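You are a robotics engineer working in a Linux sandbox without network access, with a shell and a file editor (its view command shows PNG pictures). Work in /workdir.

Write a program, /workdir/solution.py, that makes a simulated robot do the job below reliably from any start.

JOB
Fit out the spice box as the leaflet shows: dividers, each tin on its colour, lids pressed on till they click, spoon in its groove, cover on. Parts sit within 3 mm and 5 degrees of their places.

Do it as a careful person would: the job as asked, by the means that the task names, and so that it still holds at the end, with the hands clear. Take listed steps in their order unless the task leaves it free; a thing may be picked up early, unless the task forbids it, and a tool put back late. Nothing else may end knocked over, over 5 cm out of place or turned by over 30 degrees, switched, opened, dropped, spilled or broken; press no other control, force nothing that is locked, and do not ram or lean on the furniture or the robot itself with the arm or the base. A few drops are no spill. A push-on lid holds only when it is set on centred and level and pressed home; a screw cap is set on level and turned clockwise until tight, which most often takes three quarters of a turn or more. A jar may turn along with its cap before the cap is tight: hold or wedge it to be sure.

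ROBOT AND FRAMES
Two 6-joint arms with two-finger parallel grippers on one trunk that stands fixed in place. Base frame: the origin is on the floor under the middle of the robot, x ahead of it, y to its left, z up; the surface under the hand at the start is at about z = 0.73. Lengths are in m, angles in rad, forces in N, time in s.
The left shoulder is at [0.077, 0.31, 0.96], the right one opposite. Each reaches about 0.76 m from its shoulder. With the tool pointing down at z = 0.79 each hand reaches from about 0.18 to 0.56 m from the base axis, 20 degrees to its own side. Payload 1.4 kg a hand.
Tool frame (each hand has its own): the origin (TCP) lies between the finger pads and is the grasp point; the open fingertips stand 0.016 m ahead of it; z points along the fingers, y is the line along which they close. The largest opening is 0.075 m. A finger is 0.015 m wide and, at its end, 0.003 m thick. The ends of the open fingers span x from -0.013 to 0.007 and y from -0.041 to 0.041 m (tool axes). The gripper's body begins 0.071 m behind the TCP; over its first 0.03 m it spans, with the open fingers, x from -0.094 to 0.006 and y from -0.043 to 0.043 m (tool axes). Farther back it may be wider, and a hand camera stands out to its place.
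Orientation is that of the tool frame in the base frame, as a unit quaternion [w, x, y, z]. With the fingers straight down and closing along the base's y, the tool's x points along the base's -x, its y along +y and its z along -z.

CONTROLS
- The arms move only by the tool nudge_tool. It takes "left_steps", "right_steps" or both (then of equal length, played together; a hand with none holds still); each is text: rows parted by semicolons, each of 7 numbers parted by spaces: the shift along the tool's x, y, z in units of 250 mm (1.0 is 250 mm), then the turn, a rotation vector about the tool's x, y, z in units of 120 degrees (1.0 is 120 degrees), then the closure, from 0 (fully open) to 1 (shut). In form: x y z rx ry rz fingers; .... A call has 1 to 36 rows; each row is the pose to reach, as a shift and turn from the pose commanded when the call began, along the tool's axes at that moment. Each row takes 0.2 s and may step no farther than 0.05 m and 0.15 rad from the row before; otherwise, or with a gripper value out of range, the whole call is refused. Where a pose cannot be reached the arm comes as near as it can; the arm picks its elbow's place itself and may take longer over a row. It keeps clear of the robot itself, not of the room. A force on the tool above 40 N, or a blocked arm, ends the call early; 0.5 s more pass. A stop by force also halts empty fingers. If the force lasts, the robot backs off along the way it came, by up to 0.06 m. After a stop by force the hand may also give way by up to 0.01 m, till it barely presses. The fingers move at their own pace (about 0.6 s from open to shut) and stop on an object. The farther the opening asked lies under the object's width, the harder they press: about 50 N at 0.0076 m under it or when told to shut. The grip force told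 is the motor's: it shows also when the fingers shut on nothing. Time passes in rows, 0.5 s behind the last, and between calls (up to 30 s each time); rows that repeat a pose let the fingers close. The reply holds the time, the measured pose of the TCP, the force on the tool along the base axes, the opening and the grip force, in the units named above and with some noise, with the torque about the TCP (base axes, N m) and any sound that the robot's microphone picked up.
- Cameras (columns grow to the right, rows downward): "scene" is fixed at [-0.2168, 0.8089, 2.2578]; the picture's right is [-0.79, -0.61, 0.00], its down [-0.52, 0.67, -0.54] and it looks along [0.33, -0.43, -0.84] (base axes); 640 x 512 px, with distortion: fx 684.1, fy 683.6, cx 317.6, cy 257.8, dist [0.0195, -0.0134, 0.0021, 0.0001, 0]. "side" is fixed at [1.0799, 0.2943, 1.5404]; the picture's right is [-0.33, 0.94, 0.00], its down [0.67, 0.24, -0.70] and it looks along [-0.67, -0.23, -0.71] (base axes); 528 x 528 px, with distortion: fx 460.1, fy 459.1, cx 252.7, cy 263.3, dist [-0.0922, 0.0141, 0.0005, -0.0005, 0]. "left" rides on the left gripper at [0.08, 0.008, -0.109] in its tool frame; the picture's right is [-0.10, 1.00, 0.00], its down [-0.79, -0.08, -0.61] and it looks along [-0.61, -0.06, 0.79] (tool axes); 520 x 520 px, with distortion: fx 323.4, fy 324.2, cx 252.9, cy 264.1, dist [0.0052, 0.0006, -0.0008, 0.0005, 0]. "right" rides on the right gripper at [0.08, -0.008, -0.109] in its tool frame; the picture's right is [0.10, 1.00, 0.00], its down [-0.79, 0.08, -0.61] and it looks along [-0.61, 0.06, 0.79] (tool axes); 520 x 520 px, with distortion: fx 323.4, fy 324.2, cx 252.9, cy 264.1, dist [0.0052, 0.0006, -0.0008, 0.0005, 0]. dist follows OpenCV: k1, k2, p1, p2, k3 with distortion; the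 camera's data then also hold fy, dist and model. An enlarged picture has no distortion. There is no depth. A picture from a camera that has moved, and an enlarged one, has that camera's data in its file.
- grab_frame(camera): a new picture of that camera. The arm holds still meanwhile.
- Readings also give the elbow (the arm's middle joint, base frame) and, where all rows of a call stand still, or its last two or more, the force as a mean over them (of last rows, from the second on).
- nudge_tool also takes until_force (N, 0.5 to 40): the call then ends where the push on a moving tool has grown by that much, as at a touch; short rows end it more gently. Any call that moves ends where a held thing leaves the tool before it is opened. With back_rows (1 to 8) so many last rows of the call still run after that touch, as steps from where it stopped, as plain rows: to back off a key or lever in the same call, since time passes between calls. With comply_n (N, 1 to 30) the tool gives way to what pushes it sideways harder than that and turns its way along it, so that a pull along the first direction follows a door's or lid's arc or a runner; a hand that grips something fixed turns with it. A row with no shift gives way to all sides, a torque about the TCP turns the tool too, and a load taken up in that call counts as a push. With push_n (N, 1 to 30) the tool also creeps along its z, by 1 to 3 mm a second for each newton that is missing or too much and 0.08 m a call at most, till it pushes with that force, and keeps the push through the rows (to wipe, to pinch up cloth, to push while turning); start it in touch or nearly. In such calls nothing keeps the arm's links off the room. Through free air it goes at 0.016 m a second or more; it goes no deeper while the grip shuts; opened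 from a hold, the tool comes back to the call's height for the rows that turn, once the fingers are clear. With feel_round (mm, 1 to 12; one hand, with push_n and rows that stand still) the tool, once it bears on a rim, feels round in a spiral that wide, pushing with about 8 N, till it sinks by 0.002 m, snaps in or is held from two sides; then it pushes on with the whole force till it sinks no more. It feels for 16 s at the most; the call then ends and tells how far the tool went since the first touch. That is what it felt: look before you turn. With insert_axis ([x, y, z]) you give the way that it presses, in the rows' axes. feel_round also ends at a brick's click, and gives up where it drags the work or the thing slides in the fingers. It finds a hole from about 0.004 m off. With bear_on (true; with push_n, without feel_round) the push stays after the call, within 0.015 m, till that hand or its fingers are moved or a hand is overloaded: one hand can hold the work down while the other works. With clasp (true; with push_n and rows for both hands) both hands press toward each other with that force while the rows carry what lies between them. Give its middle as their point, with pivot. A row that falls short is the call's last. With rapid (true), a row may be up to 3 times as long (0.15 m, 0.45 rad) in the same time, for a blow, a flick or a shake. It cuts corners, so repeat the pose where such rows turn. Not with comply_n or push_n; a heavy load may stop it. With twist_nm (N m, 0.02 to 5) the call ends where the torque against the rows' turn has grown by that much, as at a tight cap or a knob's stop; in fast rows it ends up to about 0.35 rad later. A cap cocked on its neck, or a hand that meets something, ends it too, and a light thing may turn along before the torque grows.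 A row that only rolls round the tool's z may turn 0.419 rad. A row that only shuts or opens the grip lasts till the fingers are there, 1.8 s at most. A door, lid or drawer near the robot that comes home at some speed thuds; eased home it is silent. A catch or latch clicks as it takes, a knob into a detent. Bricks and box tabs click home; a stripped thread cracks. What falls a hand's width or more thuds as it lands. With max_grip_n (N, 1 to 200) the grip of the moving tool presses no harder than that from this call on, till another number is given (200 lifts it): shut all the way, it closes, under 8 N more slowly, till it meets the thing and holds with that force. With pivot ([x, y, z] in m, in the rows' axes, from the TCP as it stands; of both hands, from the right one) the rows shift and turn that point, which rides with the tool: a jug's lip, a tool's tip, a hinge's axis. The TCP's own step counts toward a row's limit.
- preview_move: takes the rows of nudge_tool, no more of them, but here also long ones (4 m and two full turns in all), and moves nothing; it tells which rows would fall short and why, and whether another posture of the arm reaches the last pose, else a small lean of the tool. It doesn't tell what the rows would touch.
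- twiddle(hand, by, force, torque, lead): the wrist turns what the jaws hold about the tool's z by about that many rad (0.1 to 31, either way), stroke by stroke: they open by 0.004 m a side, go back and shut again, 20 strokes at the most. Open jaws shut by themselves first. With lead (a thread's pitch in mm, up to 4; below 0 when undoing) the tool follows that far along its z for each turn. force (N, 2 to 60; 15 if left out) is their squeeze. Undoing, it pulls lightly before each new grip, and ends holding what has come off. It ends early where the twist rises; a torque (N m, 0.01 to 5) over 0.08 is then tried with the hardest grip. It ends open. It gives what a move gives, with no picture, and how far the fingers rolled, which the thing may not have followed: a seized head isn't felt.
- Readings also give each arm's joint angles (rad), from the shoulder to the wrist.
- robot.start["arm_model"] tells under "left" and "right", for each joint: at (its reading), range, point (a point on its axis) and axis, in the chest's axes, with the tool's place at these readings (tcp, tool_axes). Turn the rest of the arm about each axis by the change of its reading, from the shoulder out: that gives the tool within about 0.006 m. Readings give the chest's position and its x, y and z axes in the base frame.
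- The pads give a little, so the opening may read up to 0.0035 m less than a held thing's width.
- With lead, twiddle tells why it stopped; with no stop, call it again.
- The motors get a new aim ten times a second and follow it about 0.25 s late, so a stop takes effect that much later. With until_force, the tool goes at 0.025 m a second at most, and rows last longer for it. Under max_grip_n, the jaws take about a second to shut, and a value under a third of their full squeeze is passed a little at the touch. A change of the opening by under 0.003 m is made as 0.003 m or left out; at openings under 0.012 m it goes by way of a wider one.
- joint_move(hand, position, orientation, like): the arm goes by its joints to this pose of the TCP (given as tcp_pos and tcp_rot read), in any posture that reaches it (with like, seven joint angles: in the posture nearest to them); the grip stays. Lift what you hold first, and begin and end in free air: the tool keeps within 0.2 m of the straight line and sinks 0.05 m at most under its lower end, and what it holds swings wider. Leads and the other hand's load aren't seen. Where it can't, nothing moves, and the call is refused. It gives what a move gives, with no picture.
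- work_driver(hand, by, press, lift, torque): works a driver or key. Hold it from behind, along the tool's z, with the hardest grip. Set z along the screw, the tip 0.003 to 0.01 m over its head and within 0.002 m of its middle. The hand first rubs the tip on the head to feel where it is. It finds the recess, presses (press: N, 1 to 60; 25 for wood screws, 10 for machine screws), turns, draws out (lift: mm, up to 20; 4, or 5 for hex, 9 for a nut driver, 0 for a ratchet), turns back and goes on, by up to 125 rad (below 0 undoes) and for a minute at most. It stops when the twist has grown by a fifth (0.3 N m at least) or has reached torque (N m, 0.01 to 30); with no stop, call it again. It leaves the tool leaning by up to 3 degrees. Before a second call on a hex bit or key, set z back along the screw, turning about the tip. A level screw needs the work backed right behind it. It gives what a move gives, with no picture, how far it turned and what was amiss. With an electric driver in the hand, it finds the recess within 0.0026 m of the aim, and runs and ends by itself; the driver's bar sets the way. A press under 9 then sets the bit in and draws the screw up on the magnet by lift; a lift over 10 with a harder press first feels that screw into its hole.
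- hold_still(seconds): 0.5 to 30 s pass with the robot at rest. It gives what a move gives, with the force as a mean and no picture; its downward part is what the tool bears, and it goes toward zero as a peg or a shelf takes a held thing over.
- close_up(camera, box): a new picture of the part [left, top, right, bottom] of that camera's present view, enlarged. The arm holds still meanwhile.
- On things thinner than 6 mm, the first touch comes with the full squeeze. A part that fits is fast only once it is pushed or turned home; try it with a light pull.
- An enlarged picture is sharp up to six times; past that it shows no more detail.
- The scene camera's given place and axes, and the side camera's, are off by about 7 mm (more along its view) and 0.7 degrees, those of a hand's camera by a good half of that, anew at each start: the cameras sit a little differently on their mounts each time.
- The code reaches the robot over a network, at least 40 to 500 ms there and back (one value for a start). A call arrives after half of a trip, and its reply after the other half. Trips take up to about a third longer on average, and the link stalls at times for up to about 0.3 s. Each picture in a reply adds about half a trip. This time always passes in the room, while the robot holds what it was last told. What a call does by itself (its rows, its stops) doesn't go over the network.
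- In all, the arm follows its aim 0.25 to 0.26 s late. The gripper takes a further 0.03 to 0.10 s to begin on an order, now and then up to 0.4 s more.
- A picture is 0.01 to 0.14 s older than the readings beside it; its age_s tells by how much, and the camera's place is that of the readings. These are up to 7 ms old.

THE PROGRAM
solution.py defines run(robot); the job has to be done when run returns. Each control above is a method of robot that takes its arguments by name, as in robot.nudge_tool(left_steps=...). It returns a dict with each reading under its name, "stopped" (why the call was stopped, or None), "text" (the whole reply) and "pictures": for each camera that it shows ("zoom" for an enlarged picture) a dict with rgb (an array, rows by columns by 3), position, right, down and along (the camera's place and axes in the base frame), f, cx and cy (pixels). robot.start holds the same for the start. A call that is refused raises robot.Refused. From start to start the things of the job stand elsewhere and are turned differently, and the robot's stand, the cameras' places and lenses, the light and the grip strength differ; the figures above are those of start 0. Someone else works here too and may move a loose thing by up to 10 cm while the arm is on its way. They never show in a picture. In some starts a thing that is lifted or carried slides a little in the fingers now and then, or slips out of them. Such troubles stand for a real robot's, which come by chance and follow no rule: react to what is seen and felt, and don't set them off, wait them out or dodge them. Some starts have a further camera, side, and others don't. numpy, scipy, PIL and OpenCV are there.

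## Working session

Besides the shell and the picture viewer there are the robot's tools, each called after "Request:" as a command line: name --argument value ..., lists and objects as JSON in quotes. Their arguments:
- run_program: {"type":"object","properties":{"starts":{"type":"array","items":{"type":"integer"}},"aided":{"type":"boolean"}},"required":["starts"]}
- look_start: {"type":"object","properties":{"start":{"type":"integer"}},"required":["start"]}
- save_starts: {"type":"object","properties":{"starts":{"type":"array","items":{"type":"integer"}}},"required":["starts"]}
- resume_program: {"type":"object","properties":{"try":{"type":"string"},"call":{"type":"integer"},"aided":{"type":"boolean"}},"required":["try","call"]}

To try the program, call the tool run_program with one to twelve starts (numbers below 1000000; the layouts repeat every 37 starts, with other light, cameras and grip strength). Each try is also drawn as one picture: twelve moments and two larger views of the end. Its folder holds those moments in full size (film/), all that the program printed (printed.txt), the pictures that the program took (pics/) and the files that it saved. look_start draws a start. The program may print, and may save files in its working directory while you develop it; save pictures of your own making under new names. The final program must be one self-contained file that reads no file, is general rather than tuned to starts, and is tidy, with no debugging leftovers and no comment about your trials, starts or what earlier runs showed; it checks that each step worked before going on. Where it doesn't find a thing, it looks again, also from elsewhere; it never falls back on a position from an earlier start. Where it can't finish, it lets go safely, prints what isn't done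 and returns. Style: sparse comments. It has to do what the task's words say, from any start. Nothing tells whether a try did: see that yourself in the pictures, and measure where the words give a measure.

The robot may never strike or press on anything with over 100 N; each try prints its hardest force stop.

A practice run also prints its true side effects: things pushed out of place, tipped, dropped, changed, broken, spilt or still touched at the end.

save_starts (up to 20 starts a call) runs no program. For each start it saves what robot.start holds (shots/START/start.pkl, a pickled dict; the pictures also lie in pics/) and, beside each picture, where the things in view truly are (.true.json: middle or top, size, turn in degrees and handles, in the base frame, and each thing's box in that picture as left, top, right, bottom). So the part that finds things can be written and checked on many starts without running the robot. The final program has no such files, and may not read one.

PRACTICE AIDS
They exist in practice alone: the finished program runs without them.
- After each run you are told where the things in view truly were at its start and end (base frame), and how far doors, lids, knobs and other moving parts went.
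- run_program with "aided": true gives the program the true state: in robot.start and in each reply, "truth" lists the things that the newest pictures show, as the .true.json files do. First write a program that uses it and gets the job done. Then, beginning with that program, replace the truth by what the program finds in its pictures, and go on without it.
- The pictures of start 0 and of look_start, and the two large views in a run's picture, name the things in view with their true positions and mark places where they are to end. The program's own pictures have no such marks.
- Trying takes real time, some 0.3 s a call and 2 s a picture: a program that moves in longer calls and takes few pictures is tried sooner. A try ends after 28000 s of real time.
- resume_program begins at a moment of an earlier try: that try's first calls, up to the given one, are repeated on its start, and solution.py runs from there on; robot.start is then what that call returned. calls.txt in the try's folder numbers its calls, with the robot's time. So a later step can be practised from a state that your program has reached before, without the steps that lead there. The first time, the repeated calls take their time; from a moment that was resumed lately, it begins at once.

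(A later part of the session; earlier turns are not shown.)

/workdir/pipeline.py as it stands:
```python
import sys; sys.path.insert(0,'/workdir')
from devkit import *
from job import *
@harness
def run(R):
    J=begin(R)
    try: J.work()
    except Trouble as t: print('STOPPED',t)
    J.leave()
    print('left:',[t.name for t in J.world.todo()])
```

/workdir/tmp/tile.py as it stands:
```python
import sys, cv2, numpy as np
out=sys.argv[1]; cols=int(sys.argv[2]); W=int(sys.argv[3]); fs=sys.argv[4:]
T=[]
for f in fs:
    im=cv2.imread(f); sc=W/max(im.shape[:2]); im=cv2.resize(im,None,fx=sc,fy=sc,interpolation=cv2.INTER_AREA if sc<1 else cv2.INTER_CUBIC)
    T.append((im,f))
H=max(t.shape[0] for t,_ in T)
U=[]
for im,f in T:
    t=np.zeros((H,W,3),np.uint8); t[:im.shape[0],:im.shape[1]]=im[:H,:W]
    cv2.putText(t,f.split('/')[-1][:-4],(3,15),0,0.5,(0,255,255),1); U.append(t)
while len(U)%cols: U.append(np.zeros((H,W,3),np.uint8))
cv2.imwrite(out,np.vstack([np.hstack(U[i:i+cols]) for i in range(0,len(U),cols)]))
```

View /workdir/tmp/a.png

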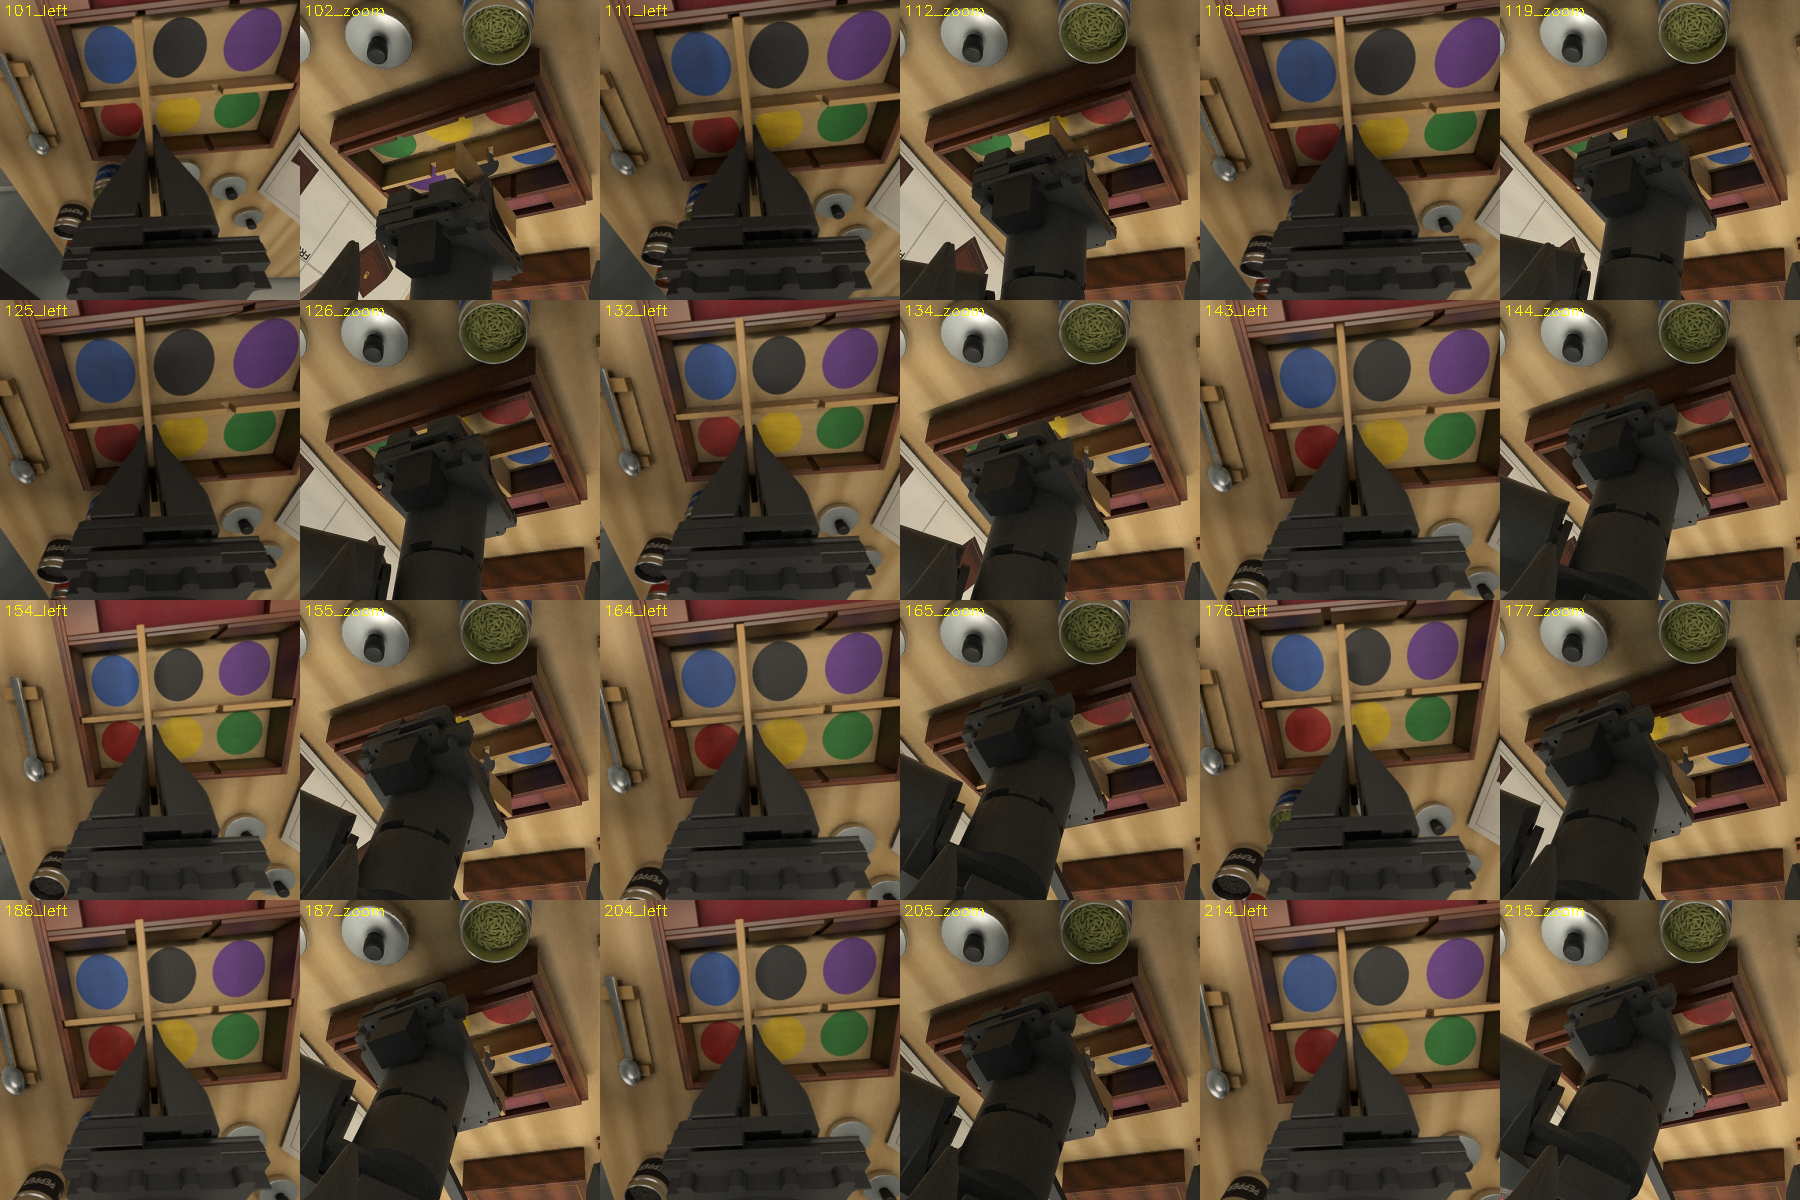

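```bash
cd /workdir && cp -r src src_v7 && cp pipeline.py solution.py && df -h /workdir | tail -1 && du -sh runs ck
```

```text
/dev/vda        252G   25G   57G  31% /
20G	runs
2.0G	ck
```

Request:
run_program --starts '[112,113,117,125]' --aided true

```text
start 112: the program ran to its end; ended at 1361 s after 634 calls; force stops 0; side effects: none; picture: runs/051_start112/film.png
truly, at the start (base frame, m): spice box middle [0.448, 0.074, 0.749], turned -177.0 degrees; long divider middle [0.336, 0.344, 0.749], turned -87.0 degrees; short divider middle [0.302, 0.342, 0.749], turned -87.0 degrees; short divider middle [0.268, 0.34, 0.749], turned -87.0 degrees; cardamom tin middle [0.376, -0.207, 0.751], turned -11.0 degrees; ginger tin middle [0.472, -0.19, 0.751], turned 28.0 degrees; cinnamon tin middle [0.281, -0.232, 0.751], turned -40.0 degrees; cloves tin middle [0.364, -0.342, 0.751], turned -94.0 degrees; pepper tin middle [0.29, -0.15, 0.751], turned -70.0 degrees; fennel tin middle [0.368, -0.069, 0.751], turned -44.0 degrees; steel spice spoon middle [0.293, 0.036, 0.744], turned -90.0 degrees; spice box cover middle [0.465, 0.409, 0.768], turned -92.0 degrees; tin lid middle [0.462, -0.07, 0.742], turned -87.0 degrees; tin lid middle [0.266, -0.371, 0.742], turned -5.0 degrees; tin lid middle [0.457, -0.362, 0.742], turned -34.0 degrees; tin lid middle [0.534, -0.099, 0.742], turned -85.0 degrees
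truly, at the end (base frame, m): spice box middle [0.448, 0.074, 0.749], turned -177.0 degrees; long divider middle [0.449, 0.056, 0.753], turned -177.0 degrees; short divider middle [0.419, 0.054, 0.753], turned 93.0 degrees; short divider middle [0.479, 0.057, 0.753], turned 93.0 degrees; cardamom tin middle [0.51, 0.03, 0.761], turned 21.0 degrees; ginger tin middle [0.45, 0.026, 0.761], turned 3.0 degrees; cinnamon tin middle [0.389, 0.024, 0.761], turned -53.0 degrees; cloves tin middle [0.507, 0.088, 0.761], turned -33.0 degrees; pepper tin middle [0.448, 0.087, 0.761], turned -84.0 degrees; fennel tin middle [0.387, 0.084, 0.761], turned -20.0 degrees; steel spice spoon middle [0.445, 0.135, 0.763], turned -177.0 degrees; spice box cover middle [0.448, 0.075, 0.798], turned -177.0 degrees; tin lid middle [0.507, 0.088, 0.787], turned -68.0 degrees; tin lid middle [0.387, 0.084, 0.787], turned 178.0 degrees; tin lid middle [0.51, 0.03, 0.787], turned -82.0 degrees; tin lid middle [0.448, 0.087, 0.787], turned -39.0 degrees
S@41 d0@71 d1@114 d2@146 t3@199 t4@229 t5@256 t6@295 t7@318 t8@357 l10@389 l9@421 l11@458 l12@490 l13@519 l14@554 s15@607 c16@632 left: []

start 113: the program ran to its end; ended at 1597 s after 701 calls; force stops 0; side effects: none; picture: runs/051_start113/film.png
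truly, at the start (base frame, m): spice box middle [0.377, 0.14, 0.749], turned -90.0 degrees; long divider middle [0.359, 0.451, 0.749], turned -67.0 degrees; short divider middle [0.328, 0.438, 0.749], turned -67.0 degrees; short divider middle [0.297, 0.424, 0.749], turned -67.0 degrees; cardamom tin middle [0.573, -0.213, 0.751], turned 155.0 degrees; ginger tin middle [0.181, -0.108, 0.751], turned 129.0 degrees; cinnamon tin middle [0.191, 0.007, 0.751], turned 16.0 degrees; cloves tin middle [0.339, -0.122, 0.751], turned -8.0 degrees; pepper tin middle [0.242, -0.325, 0.751], turned -89.0 degrees; fennel tin middle [0.329, -0.216, 0.751], turned 3.0 degrees; steel spice spoon middle [0.227, 0.284, 0.733], turned 110.0 degrees; spice box cover middle [0.557, 0.491, 0.768], turned 90.0 degrees; tin lid middle [0.352, -0.047, 0.742], turned -109.0 degrees; tin lid middle [0.445, -0.109, 0.742], turned -142.0 degrees; tin lid middle [0.273, -0.037, 0.742], turned -107.0 degrees; tin lid middle [0.491, -0.015, 0.742], turned 30.0 degrees
truly, at the end (base frame, m): spice box middle [0.377, 0.14, 0.749], turned -90.0 degrees; long divider middle [0.395, 0.14, 0.753], turned 90.0 degrees; short divider middle [0.394, 0.11, 0.753], turned -180.0 degrees; short divider middle [0.395, 0.17, 0.753], turned 180.0 degrees; cardamom tin middle [0.426, 0.2, 0.761], turned -116.0 degrees; ginger tin middle [0.425, 0.14, 0.761], turned 175.0 degrees; cinnamon tin middle [0.424, 0.08, 0.761], turned -88.0 degrees; cloves tin middle [0.364, 0.201, 0.761], turned 22.0 degrees; pepper tin middle [0.364, 0.139, 0.761], turned 45.0 degrees; fennel tin middle [0.364, 0.081, 0.761], turned 34.0 degrees; steel spice spoon middle [0.316, 0.141, 0.763], turned -90.0 degrees; spice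 box cover middle [0.376, 0.141, 0.798], turned 90.0 degrees; tin lid middle [0.425, 0.14, 0.787], turned -93.0 degrees; tin lid middle [0.424, 0.08, 0.787], turned -127.0 degrees; tin lid middle [0.426, 0.2, 0.787], turned -62.0 degrees; tin lid middle [0.364, 0.201, 0.787], turned 163.0 degrees
S@41 d0@74 d1@103 d2@138 t3@167 t4@262 t5@309 t6@335 t7@362 t8@390 l11@427 l9@465 l10@503 l12@547 l13@584 l14@632 s15@671 c16@699 left: []

start 117: the program ran to its end; ended at 1700 s after 773 calls; force stops 0; side effects: none; picture: runs/051_start117/film.png
truly, at the start (base frame, m): spice box middle [0.473, 0.098, 0.749], turned -102.0 degrees; long divider middle [0.333, 0.312, 0.749], turned -97.0 degrees; short divider middle [0.299, 0.315, 0.749], turned -97.0 degrees; short divider middle [0.266, 0.319, 0.749], turned -97.0 degrees; cardamom tin middle [0.362, -0.156, 0.751], turned -65.0 degrees; ginger tin middle [0.275, -0.072, 0.751], turned 45.0 degrees; cinnamon tin middle [0.275, -0.234, 0.751], turned -77.0 degrees; cloves tin middle [0.354, -0.376, 0.751], turned 160.0 degrees; pepper tin middle [0.267, -0.352, 0.751], turned 65.0 degrees; fennel tin middle [0.369, -0.067, 0.751], turned -11.0 degrees; steel spice spoon middle [0.276, 0.129, 0.74], turned -103.0 degrees; spice box cover middle [0.482, 0.386, 0.768], turned 83.0 degrees; tin lid middle [0.45, -0.085, 0.742], turned -90.0 degrees; tin lid middle [0.566, -0.153, 0.742], turned -91.0 degrees; tin lid middle [0.355, -0.277, 0.742], turned 117.0 degrees; tin lid middle [0.533, -0.069, 0.742], turned -52.0 degrees
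truly, at the end (base frame, m): spice box middle [0.473, 0.098, 0.749], turned -102.0 degrees; long divider middle [0.491, 0.094, 0.753], turned -102.0 degrees; short divider middle [0.485, 0.065, 0.753], turned 168.0 degrees; short divider middle [0.497, 0.123, 0.753], turned 168.0 degrees; cardamom tin middle [0.532, 0.146, 0.761], turned -61.0 degrees; ginger tin middle [0.521, 0.086, 0.761], turned 76.0 degrees; cinnamon tin middle [0.508, 0.03, 0.761], turned -122.0 degrees; cloves tin middle [0.475, 0.159, 0.761], turned -153.0 degrees; pepper tin middle [0.463, 0.1, 0.761], turned 169.0 degrees; fennel tin middle [0.449, 0.041, 0.761], turned -18.0 degrees; steel spice spoon middle [0.414, 0.109, 0.763], turned -102.0 degrees; spice box cover middle [0.473, 0.099, 0.798], turned -102.0 degrees; tin lid middle [0.475, 0.159, 0.787], turned -72.0 degrees; tin lid middle [0.521, 0.086, 0.787], turned 92.0 degrees; tin lid middle [0.449, 0.041, 0.787], turned 164.0 degrees; tin lid middle [0.532, 0.146, 0.787], turned 103.0 degrees
S@41 d0@75 d1@116 d2@146 t3@184 t4@236 t5@292 t6@322 t7@356 t8@410 l9@451 l10@495 l11@534 l12@581 t4@605 l13@647 l14@695 l12@715 s15@746 c16@771 left: []

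start 125: the program ran to its end; ended at 1498 s after 734 calls; force stops 0; side effects: none; picture: runs/051_start125/film.png
truly, at the start (base frame, m): spice box middle [0.51, 0.151, 0.749], turned -96.0 degrees; long divider middle [0.404, 0.414, 0.749], turned -111.0 degrees; short divider middle [0.372, 0.426, 0.749], turned -111.0 degrees; short divider middle [0.341, 0.438, 0.749], turned -111.0 degrees; cardamom tin middle [0.607, -0.191, 0.751], turned -129.0 degrees; ginger tin middle [0.355, -0.009, 0.751], turned 64.0 degrees; cinnamon tin middle [0.444, -0.348, 0.751], turned 75.0 degrees; cloves tin middle [0.317, -0.229, 0.751], turned 75.0 degrees; pepper tin middle [0.296, -0.098, 0.751], turned -87.0 degrees; fennel tin middle [0.409, -0.103, 0.751], turned -109.0 degrees; steel spice spoon middle [0.323, 0.211, 0.733], turned -112.0 degrees; spice box cover middle [0.637, 0.468, 0.768], turned 87.0 degrees; tin lid middle [0.466, -0.011, 0.742], turned -107.0 degrees; tin lid middle [0.483, -0.11, 0.742], turned -95.0 degrees; tin lid middle [0.451, -0.268, 0.742], turned 93.0 degrees; tin lid middle [0.553, -0.031, 0.742], turned 108.0 degrees
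truly, at the end (base frame, m): spice box middle [0.51, 0.151, 0.749], turned -96.0 degrees; long divider middle [0.528, 0.149, 0.753], turned -96.0 degrees; short divider middle [0.525, 0.119, 0.753], turned 174.0 degrees; short divider middle [0.531, 0.178, 0.753], turned 174.0 degrees; cardamom tin middle [0.565, 0.205, 0.761], turned -104.0 degrees; ginger tin middle [0.559, 0.145, 0.761], turned 90.0 degrees; cinnamon tin middle [0.553, 0.086, 0.761], turned 39.0 degrees; cloves tin middle [0.504, 0.211, 0.761], turned 98.0 degrees; fennel tin middle [0.492, 0.092, 0.761], turned -113.0 degrees; steel spice spoon middle [0.45, 0.156, 0.763], turned -96.0 degrees; spice box cover middle [0.509, 0.152, 0.798], turned 84.0 degrees; tin lid middle [0.504, 0.211, 0.787], turned -68.0 degrees; tin lid middle [0.498, 0.152, 0.787], turned 58.0 degrees; tin lid middle [0.565, 0.205, 0.787], turned 132.0 degrees; tin lid middle [0.553, 0.086, 0.787], turned 38.0 degrees; tin lid middle [0.492, 0.092, 0.787], turned -117.0 degrees
S@41 d0@73 d1@108 d2@140 t3@182 t4@207 t5@274 t6@308 t7@335 t8@376 l9@424 l10@459 l11@514 l10@534 l12@595 l13@629 l14@678 s15@709 c16@732 left: []
```

```bash
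cd /workdir && cp final.py solution.py; for s in 117 125; do echo == $s; tail -190 runs/050_start$s/calls.txt | awk '{printf "%s:%s:%s ", $1,int($2),substr($4,1,1)}'; echo;  ls runs/050_start$s/pics | grep png | sort -n | tail -75 | tr '\n' ' ' | sed 's/.png//g'; echo; done
```

```text
== 117
526:1215:n 527:1216:n 528:1218:n 529:1225:n 530:1229:n 531:1230:g 532:1230:c 533:1232:n 534:1236:n 535:1236:g 536:1237:c 537:1244:n 538:1245:g 539:1245:c 540:1248:n 541:1248:g 542:1249:c 543:1251:n 544:1254:n 545:1255:g 546:1255:c 547:1263:n 548:1263:g 549:1263:c 550:1268:n 551:1268:g 552:1269:c 553:1272:n 554:1274:n 555:1277:n 556:1278:g 557:1278:c 558:1280:n 559:1282:n 560:1283:g 561:1283:c 562:1295:n 563:1295:g 564:1298:n 565:1299:g 566:1301:n 567:1301:g 568:1306:n 569:1307:g 570:1308:n 571:1309:n 572:1310:n 573:1312:n 574:1313:n 575:1315:n 576:1318:n 577:1319:g 578:1319:c 579:1324:n 580:1324:g 581:1325:c 582:1329:n 583:1329:g 584:1330:c 585:1334:n 586:1334:g 587:1335:c 588:1337:n 589:1341:n 590:1341:g 591:1342:c 592:1344:n 593:1348:n 594:1348:g 595:1349:c 596:1350:n 597:1354:n 598:1354:g 599:1355:c 600:1357:n 601:1361:n 602:1361:g 603:1361:c 604:1363:n 605:1367:n 606:1367:g 607:1368:c 608:1370:n 609:1373:n 610:1373:g 611:1374:c 612:1382:n 613:1382:g 614:1386:n 615:1387:g 616:1388:n 617:1390:n 618:1390:g 619:1391:c 620:1392:g 621:1392:c 622:1394:n 623:1396:n 624:1397:g 625:1397:c 626:1406:n 627:1409:n 628:1410:g 629:1414:n 630:1415:g 631:1427:n 632:1427:g 633:1431:n 634:1432:g 635:1444:n 636:1444:g 637:1449:n 638:1449:g 639:1461:n 640:1461:g 641:1466:n 642:1466:g 643:1478:n 644:1478:g 645:1483:n 646:1483:g 647:1494:n 648:1495:g 649:1499:n 650:1499:g 651:1512:n 652:1512:g 653:1516:n 654:1517:g 655:1528:n 656:1529:g 657:1533:n 658:1533:g 659:1544:n 660:1545:g 661:1549:n 662:1549:g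 663:1559:n 664:1560:g 665:1564:n 666:1564:g 667:1577:n 668:1577:g 669:1581:n 670:1582:g 671:1592:n 672:1593:g 673:1597:n 674:1597:g 675:1609:n 676:1609:g 677:1614:n 678:1614:g 679:1625:n 680:1626:g 681:1630:n 682:1630:g 683:1642:n 684:1642:g 685:1646:n 686:1647:g 687:1659:n 688:1660:g 689:1664:n 690:1664:g 691:1676:n 692:1676:g 693:1681:n 694:1681:g 695:1693:n 696:1694:g 697:1698:n 698:1698:g 699:1710:n 700:1711:g 701:1715:n 702:1715:g 703:1727:n 704:1727:g 705:1732:n 706:1732:g 707:1743:n 708:1743:g 709:1748:n 710:1748:g 711:1759:n 712:1759:g 713:1763:n 714:1764:g 715:1774:n 
621_left 623_left 625_left 633_left 634_zoom 636_left 637_zoom 639_left 640_zoom 642_left 643_zoom 647_left 648_zoom 651_left 652_zoom 655_left 656_zoom 659_left 660_zoom 663_left 664_zoom 667_left 668_zoom 670_left 672_left 675_left 676_zoom 677_left 678_zoom 681_left 682_zoom 686_left 688_left 690_left 692_left 694_left 696_left 698_left 700_left 702_left 705_left 707_left 709_left 711_left 713_left 715_left 717_left 719_left 721_left 723_left 726_left 728_left 730_left 732_left 734_left 736_left 738_left 740_left 742_left 744_left 747_left 749_left 751_left 753_left 755_left 757_left 759_left 761_left 763_left 765_left 767_left 770_left 772_left 774_left 776_left 
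== 125
642:1281:n 643:1286:n 644:1286:g 645:1291:n 646:1291:g 647:1292:n 648:1294:n 649:1295:n 650:1297:n 651:1301:n 652:1305:n 653:1305:g 654:1306:c 655:1307:n 656:1311:n 657:1311:g 658:1312:c 659:1318:n 660:1319:g 661:1319:c 662:1323:n 663:1323:g 664:1324:c 665:1326:n 666:1328:n 667:1331:n 668:1331:g 669:1332:c 670:1336:n 671:1336:g 672:1336:c 673:1340:n 674:1341:g 675:1341:c 676:1343:n 677:1345:n 678:1345:g 679:1345:c 680:1353:n 681:1354:g 682:1356:n 683:1357:g 684:1359:n 685:1359:g 686:1364:n 687:1364:g 688:1365:n 689:1366:n 690:1367:n 691:1368:n 692:1369:n 693:1370:n 694:1372:n 695:1375:n 696:1376:g 697:1376:c 698:1381:n 699:1381:g 700:1381:c 701:1385:n 702:1385:g 703:1386:c 704:1390:n 705:1390:g 706:1390:c 707:1392:n 708:1395:n 709:1396:g 710:1396:c 711:1398:n 712:1401:n 713:1401:g 714:1402:c 715:1404:n 716:1407:n 717:1407:g 718:1408:c 719:1410:n 720:1413:n 721:1413:g 722:1414:c 723:1415:n 724:1419:n 725:1419:g 726:1420:c 727:1421:n 728:1424:n 729:1424:g 730:1424:c 731:1432:n 732:1437:n 733:1437:g 734:1441:n 735:1441:g 736:1453:n 737:1453:g 738:1457:n 739:1457:g 740:1469:n 741:1469:g 742:1473:n 743:1473:g 744:1484:n 745:1484:g 746:1488:n 747:1488:g 748:1500:n 749:1500:g 750:1504:n 751:1504:g 752:1516:n 753:1516:g 754:1520:n 755:1520:g 756:1531:n 757:1531:g 758:1535:n 759:1536:g 760:1546:n 761:1547:g 762:1551:n 763:1551:g 764:1563:n 765:1563:g 766:1567:n 767:1567:g 768:1577:n 769:1577:g 770:1581:n 771:1581:g 772:1593:n 773:1593:g 774:1597:n 775:1597:g 776:1608:n 777:1608:g 778:1612:n 779:1613:g 780:1624:n 781:1625:g 782:1628:n 783:1629:g 784:1641:n 785:1641:g 786:1645:n 787:1645:g 788:1657:n 789:1657:g 790:1661:n 791:1661:g 792:1672:n 793:1673:g 794:1677:n 795:1677:g 796:1689:n 797:1689:g 798:1693:n 799:1693:g 800:1705:n 801:1705:g 802:1709:n 803:1709:g 804:1721:n 805:1721:g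 806:1725:n 807:1725:g 808:1736:n 809:1736:g 810:1740:n 811:1740:g 812:1749:n 813:1749:g 814:1753:n 815:1753:g 816:1764:n 817:1764:g 818:1768:n 819:1768:g 820:1781:n 821:1782:g 822:1786:n 823:1786:g 824:1787:n 825:1788:n 826:1789:n 827:1790:n 828:1791:n 829:1793:n 830:1797:n 831:1801:n 
729_zoom 731_left 732_zoom 735_left 736_zoom 738_left 740_left 742_left 744_left 753_left 754_zoom 756_left 758_zoom 760_left 761_zoom 763_left 764_zoom 767_left 768_zoom 771_left 772_zoom 775_left 776_zoom 779_left 780_zoom 783_left 784_zoom 787_left 788_zoom 791_left 793_left 795_left 798_left 800_left 802_left 804_left 806_left 808_left 810_left 812_left 814_left 816_left 819_left 821_left 823_left 825_left 827_left 829_left 831_left 833_left 835_left 837_left 839_left 842_left 844_left 846_left 848_left 850_left 852_left 854_left 856_left 858_left 860_left 862_left 864_left 867_left 869_left 871_left 873_left 875_left 877_left 879_left 881_left 883_left 885_left 
```

```bash
cd /workdir && cat src/grasps.py; grep -n "def spoon_shape" -A22 src/shapes.py; grep -n "def box_shape" -A32 src/shapes.py
```

```text
from arm import *  #dev
from things import *  #dev
from plan0 import *  #dev

LEANS = np.radians(np.arange(-30, 56, 5))
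TIP = np.array([0, 0, 0.0157])


class Grasp:
    """The tool's pose in a thing's frame, with the thing's width there and the opening to come with.

    The thing is set down at the pose `slant` from the one in which it is to come to rest.
    """

    def __init__(self, T, width=0.0, wide=0.0, cost=0.0, slant=np.eye(4)):
        self.T, self.width, self.wide, self.loose, self.cost = T, width, wide, min(width + 0.008, wide), cost
        self.lean, self.slant = np.arccos(-T[2, 2]), slant


def pinch(x, foot, yaw, lean, width, wide, cost=0.0):
    """A grasp at x along the thing, with the fingertips' lowest corner at the height foot."""
    R = pointing(yaw, lean)
    height = foot + 0.0052 * np.cos(lean) + 0.0055 * abs(np.sin(lean))
    cost += 4 * lean ** 2 + 30 * max(abs(lean) - 0.45, 0) ** 2
    return Grasp(frame([x, 0, height] - R @ [0, 0, 0.0105], R), width, wide, cost)


# Grasps at the very end of the spoon's handle.
RAKES = [pinch(-0.049, 0, 0, lean, 0.006, 0.02, 1.1) for lean in (0.7, 0.8)]


def grasps_for(thing):
    if thing.kind == "divider":
        best = 0.072 - thing.radius
        return [pinch(x, 0.004, 0, lean, 0.005, 0.019, 25 * abs(x - best) + 4 * lean ** 2) for lean in LEANS[2:-4]
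                for x in best + np.arange(-0.05, 0.021, 0.01) if abs(x) < 0.7 * thing.radius]
    if thing.kind == "tin":
        return [pinch(0, 0.0305, 0, lean, 0.047, 0.066) for lean in LEANS]
    if thing.kind == "lid":
        return [pinch(0, 0.0112, 0, lean, 0.0143, 0.032) for lean in LEANS]
    if thing.kind == "spoon":
        ways = itertools.product(np.arange(-0.035, 0.02, 0.01), turns(2), LEANS[:-3])
        return [pinch(x, 0, yaw, lean, 0.006, 0.02, 20 * abs(x - 0.005)) for x, yaw, lean in ways] + RAKES
    return [pinch(0, 0.0555, yaw, lean, 0.0224, 0.045, 4 * lean ** 2) for yaw in turns(18) for lean in LEANS[3:-4]]


def righting_grasps(thing):
    """Grasps across a tin or a lid that has toppled; let go at a slant on the edge of its foot, it rocks upright."""
    z, r, most = (0.029, 0.0235, 0.55) if thing.kind == "tin" else (0.004, 0.025, 0.85)
    grasps = []
    for side, lean, slant in itertools.product((1, -1), (0.2, 0.5, 0.7, 0.85), (0.5 * most, most)):
        R, edge = pointing(0, side * (lean + slant)), flat(side * r, 0)
        grasps.append(Grasp(frame([0, 0, z] - R @ [0, 0, 0.0115], R), 2 * r, 2 * r + 0.014, slant + lean ** 2,
                            edge @ frame(R=rot([0, side * slant, 0])) @ inv(edge)))
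    return grasps


def strokes(arm, thing):
    """Ways to draw a thing nearer: the first pose of what draws it, its shifts from there, and the cost.

    The shut fingers draw the box from behind its near wall.
    The spoon rakes a lid in by its knob, which it holds in the hollow between bowl and handle.
    """
    out = np.r_[unit(thing.T[:2, 3] - arm.chain.base), 0]
    bearing, found = np.arctan2(out[1], out[0]), []
    if thing.kind == "box":
        inner = -thing.T[:2, :2].T @ out[:2]
        point = apply(thing.T, np.r_[inner * np.min([0.073, 0.043] / np.abs(inner)), 0.014])
        for lean, length in itertools.product((0.2, 0.3, 0.4), (0.05, 0.035)):
            R = pointing(bearing, lean)
            found.append((frame(point - R @ TIP, R), np.outer([0, 0.25, 0.5, 0.75, 1], -length * out), lean - 40 * length))
        return found
    ways = (1, -1), (0, 0.15, -0.15, 0.35, -0.35, 0.55, -0.55), (0, 0.07), (0.11, 0.085, 0.06)
    for side, skew, pitch, length, (along, slope) in itertools.product(*ways, ((0.013, 0.75), (0.018, 0.57), (0.024, 0.36))):
        knob = flat(*thing.T[:3, 3] + UP * 0.011, bearing + skew)
        way = length * np.array([-np.sin(slope), side * np.cos(slope), 0])
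        legs = np.vstack([np.zeros(3), np.outer([0, 0.2, 0.5, 0.75, 1], way) + [0, side * 0.014, 0]]) @ knob[:3, :3].T
        S = knob @ frame(R=rot([0, -pitch, 0])) @ flat(-along, -side * 0.018)
        found.append((S, legs, 30 * arm.span(frame(legs[-1]) @ thing.T) + 200 * along + 2 * pitch - 21))
    return found


def stroke_effort(world, arm, thing, T, legs):
    """What speaks against a stroke of the hand from T, and against the thing's way before it."""
    (P, room), others = hand_points(0.0), world.others(thing, world.spoon)
    outline = apply(thing.T, thing.shape.rows[::3, 0]) * [1, 1, 0] + UP * (TABLE + 0.002)
    cost = strain(arm, T, 0.1) + strain(arm, frame(legs[-1]) @ T, 0.1) + world.misgiving(T)
    for way in (legs[-1], legs[-3], np.zeros(3)) if np.isfinite(cost) else ():
        gap = world.clearance(apply(frame(way) @ T, P), room, thing, world.spoon)
        free = min(world.distance(outline + way, others).min(), (outline + way)[:, 1].min() - world.wall - 0.01)
        if gap < 0.002 or way.any() and free < 0.002:
            return np.inf
        cost += 50 * (max(0.008 - gap, 0) + max(0.008 - free, 0))
    return cost


def best_stroke(world, arm, thing, hold):
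    """The cost, the tool's first pose and the shifts of the best stroke; hold is the tool's pose in what draws."""
    best = np.inf, None, None
    for S, legs, cost in sorted(strokes(arm, thing), key=lambda stroke: stroke[2]):
        if cost < best[0]:
            best = min(best, (cost + stroke_effort(world, arm, thing, S @ hold, legs), S @ hold, legs), key=lambda b: b[0])
    return best


def lookouts(world, arm, point):
    """Two poses from which an arm sees this point of the table from different sides."""
    bearing, found = np.arctan2(*(point[:2] - arm.chain.base)[::-1]), []
    for yaw, lean, roll in itertools.product((0, 0.5, -0.5, 1, -1), np.arange(-0.45, 0.8, 0.15), (0, 0.3, -0.3)):
        T = gazing(arm, point, pointing(bearing + yaw, lean) @ rot([roll, 0, 0]), 0.32)
        eye = apply(T, arm.mount[:3, 3])
        if T[2, 3] > TABLE + 0.14 and min(T[0, 3], eye[0]) > 0.21 and world.headroom(T) > 0.03:
            found.append((strain(arm, T, 0) + 10 * np.sum((eye - point)[:2] ** 2) + 0.1 * yaw ** 2, eye, T))
    pairs = list(itertools.combinations([f for f in found if f[0] < 1.5], 2))
    pair = min(pairs, key=lambda p: p[0][0] + p[1][0] + 8 * max(0.2 - np.linalg.norm(p[0][1] - p[1][1]), 0), default=())
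    return [T for _, _, T in pair]


def strain(arm, T, care):
    """What speaks against the posture that holds the tool at T; infinite where it is out of reach."""
    idle = PARK["right" if arm.name == "left" else "left"]
    if np.linalg.norm(apply(T, [[0, 0, 0], [0.08, 0, -0.11], [0, 0, -0.2]])[:, :2] - idle[:2], axis=1).min() < 0.2:
        return np.inf
    slack = arm.slack(T)
    if slack > 0.05:
        slack = min(slack, arm.slack(raised(T, 0.03)) + 0.02)
    if slack < 0.05:
        return np.inf
    q = arm.posture(T)
    bend = 2 * np.arccos(min(np.cos(arm.chain.bend(q) / 2) + 0.012, 0.997))
    return 30 * max(0.2 - slack, 0) ** 2 + 0.05 * q[5] ** 2 + care * (1 / np.sin(min(bend, np.pi / 2)) - 1) ** 2


def efforts(world, arm, thing, grasps, T, placing, before=None):
    """For each grasp of a thing at T: the least cost, and the pose in which the hand then has the thing.

    Grasps that failed `before` are passed over. Near the robot, a flat thing may be rolled a little in taking it.
    """
    rolls = (0, -0.08, 0.08, -0.16, 0.16) if thing.kind in ("divider", "spoon") and T[0, 3] < 0.3 and not placing else (0,)
    stances = [thing.stand(T) @ frame(R=rot(UP * yaw) @ rot([roll, 0, 0])) for yaw in thing.symmetry for roll in rolls]
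    found = [(np.inf, None)] * len(grasps)
    for k, grasp in enumerate(grasps):
        if before and before[k][1] is None:
            continue
        P, room = hand_points(grasp.loose if placing else grasp.wide)
        best = found[k]
        poses = [S @ grasp.slant if placing else S for S in stances]
        askew = [0, 20, 0] if placing or not thing.astray else [1.5, 20, 0]
        costs = [askew @ (S @ grasp.T)[2, :3] ** 2 + strain(arm, S @ grasp.T, 2.0 if placing else 0.4) for S in poses]
        for cost, S in sorted(zip(costs, poses), key=lambda s: s[0]):
            if cost >= best[0]:
                break
            gap, berth = world.clearance(apply(S @ grasp.T, P), room, thing), arm.berth(S @ grasp.T, P)
            if gap > 0.001 and berth > (0.006 if placing else -0.005):
                cost += 150 * max(0.005 - gap, 0) + 120 * max(0.018 - berth, 0) + world.misgiving(S @ grasp.T)
                cost += 30 * arm.blinded(S @ grasp.T)
                best = min(best, (cost, S), key=lambda b: b[0])
        found[k] = best
    return found


class Trip:
    """The cheapest way for one arm to bring a thing from one pose to another, given the efforts at both."""

    def __init__(self, arm, thing, grasps, picks, places, care=1.0):
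        costs = [care * g.cost + a[0] + b[0] for g, a, b in zip(grasps, picks, places)]
        k = int(np.argmin(costs))
        self.arm, self.thing, self.cost, self.grasp = arm, thing, costs[k], grasps[k]
        self.source, self.target = picks[k][1], places[k][1]
        self.final, self.inside, self.errand, self.faults = False, False, None, 0

    def goal(self, height=0.0, offset=np.eye(4)):
        """The tool's pose that holds the thing so high over its seat."""
        return raised(self.box.T @ self.seat @ offset @ inv(self.held), height)
142:def spoon_shape():
143-    """The spoon, from the middle of its length, with its bowl toward +x."""
144-    s = Shape()
145-    handle = [[0.023, 0.00237, 0.0034], [-0.0538, 0.00424, 0.0025], [-0.0538, -0.00424, 0.0025], [0.023, -0.00237, 0.0034]]
146-    for a, b, step in zip(handle, handle[1:], (0.002, 0.0006, 0.002)):
147-        s.line(a, b, crease=WARMER, step=step)
148-    a = np.linspace(-2.8, 2.8, 36)
149-    s.add(np.column_stack([0.0383 + 0.0152 * np.cos(a), 0.01055 * np.sin(a), 0.0062 + 0 * a]),
150-          unit(np.column_stack([-0.0152 * np.sin(a), 0.01055 * np.cos(a), 0 * a])), UP, UP, SKIP, WARMER)
151-    s.block((-0.054, -0.004, 0), (0.023, 0.004, 0.002))
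152-    s.block((0.025, -0.009, 0), (0.052, 0.009, 0.003))
153-    return s
154-
155-
156-def cover_shape():
157-    s = Shape()
158-    foot, gold = oblong(-0.0992, 0.0992, -0.0875, 0.0875), contrast("brass", "brown")
159-    s.outline(foot, 0, rim=LIGHTER, face="foot")
160-    s.corners(foot, 0, 0.049, LIGHTER)
161-    s.outline(oblong(-0.0988, 0.0988, -0.0871, 0.0871), 0.05, rim=LIGHTER)
162-    s.outline(oblong(-0.0877, 0.0877, -0.076, 0.076), 0.05, crease=gold, face="paint")
163-    s.outline(oblong(-0.0855, 0.0855, -0.0738, 0.0738), 0.05, crease=-gold, face="paint")
164-    s.ring(0.0141, 0.0517, crease=gold, face="paint", n=24)
63:def box_shape():
64-    """The box, from the middle of its six spots on its floor."""
65-    s = Shape()
66-    s.trust = 3
67-    for colour, at in SPOTS.items():
68-        s.ring(0.0228, 0, crease=contrast(colour, "table"), face="paint", at=at, n=28)
69-    s.trust = 1
70-    s.outline(oblong(-0.0878, 0.0878, -0.0578, 0.0578), 0, crease=-LIGHTER, face="paint")
71-    s.trust = 0.3
72-    s.outline(oblong(-0.0877, 0.0877, -0.0578, 0.0578), 0.028, rim=LIGHTER, crease=LIGHTER, face="mouth")
73-    s.outline(oblong(-0.0621, 0.0621, -0.0943, -0.064), 0.028, rim=ANY, crease=LIGHTER, face="mouth")
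74-    lip, shoulder = oblong(-0.0932, 0.0932, -0.0998, 0.0632), oblong(-0.0994, 0.0994, -0.106, 0.0694)
75-    s.outline(lip, 0.0278, crease=-LIGHTER)
76-    s.trust = 0.6
77-    s.outline(lip, 0.0278, rim=LIGHTER, face="above slope")
78-    s.outline(shoulder, 0.02, rim=LIGHTER, crease=-LIGHTER, face="below slope")
79-    s.corners(shoulder, -FLOOR, 0.019, LIGHTER)
80-    s.trust = 0.1
81-    s.outline(shoulder, -FLOOR, rim=LIGHTER, face="foot")
82-    for x0, x1, y0, y1, z in [(-93, -88, -99.5, 63, 27.5), (88, 93, -99.5, 63, 27.5),
83-                              (-93, 93, 58, 63, 27.5), (-93, 93, -64, -58, 27.5),
84-                              (-93, 93, -99.5, -94.5, 27.5), (-99, -93, -106, 69, 20),
85-                              (93, 99, -106, 69, 20), (-99, 99, 63, 69, 20),
86-                              (-99, 99, -106, -94.5, 20), (-99, 99, -106, 69, 0)]:
87-        s.block(np.array([x0, y0, -10]) / 1000, np.array([x1, y1, z]) / 1000)
88-    return s
89-
90-
91-def tin_shape(colour, whole=False):
92-    """A tin; `whole` adds the edges that tell its ends apart when it lies on its side."""
93-    s = Shape()
94-    label = LIGHTER if colour == "black" else contrast(colour, "table")
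95-    s.ring(0.02367, 0.0075, crease=label, face="band", n=36)
```

```bash
cd /workdir && P=runs/050_start117/pics; Q=runs/050_start125/pics; ./py tmp/tile.py tmp/a.png 4 450 $(for f in 633_left 634_zoom 651_left 652_zoom 667_left 668_zoom 675_left 676_zoom 681_left 682_zoom 686_left 688_left; do echo $P/$f.png; done) $(for f in 783_left 784_zoom 787_left 791_left; do echo $Q/$f.png; done) && echo ok
```

```text
ok
```

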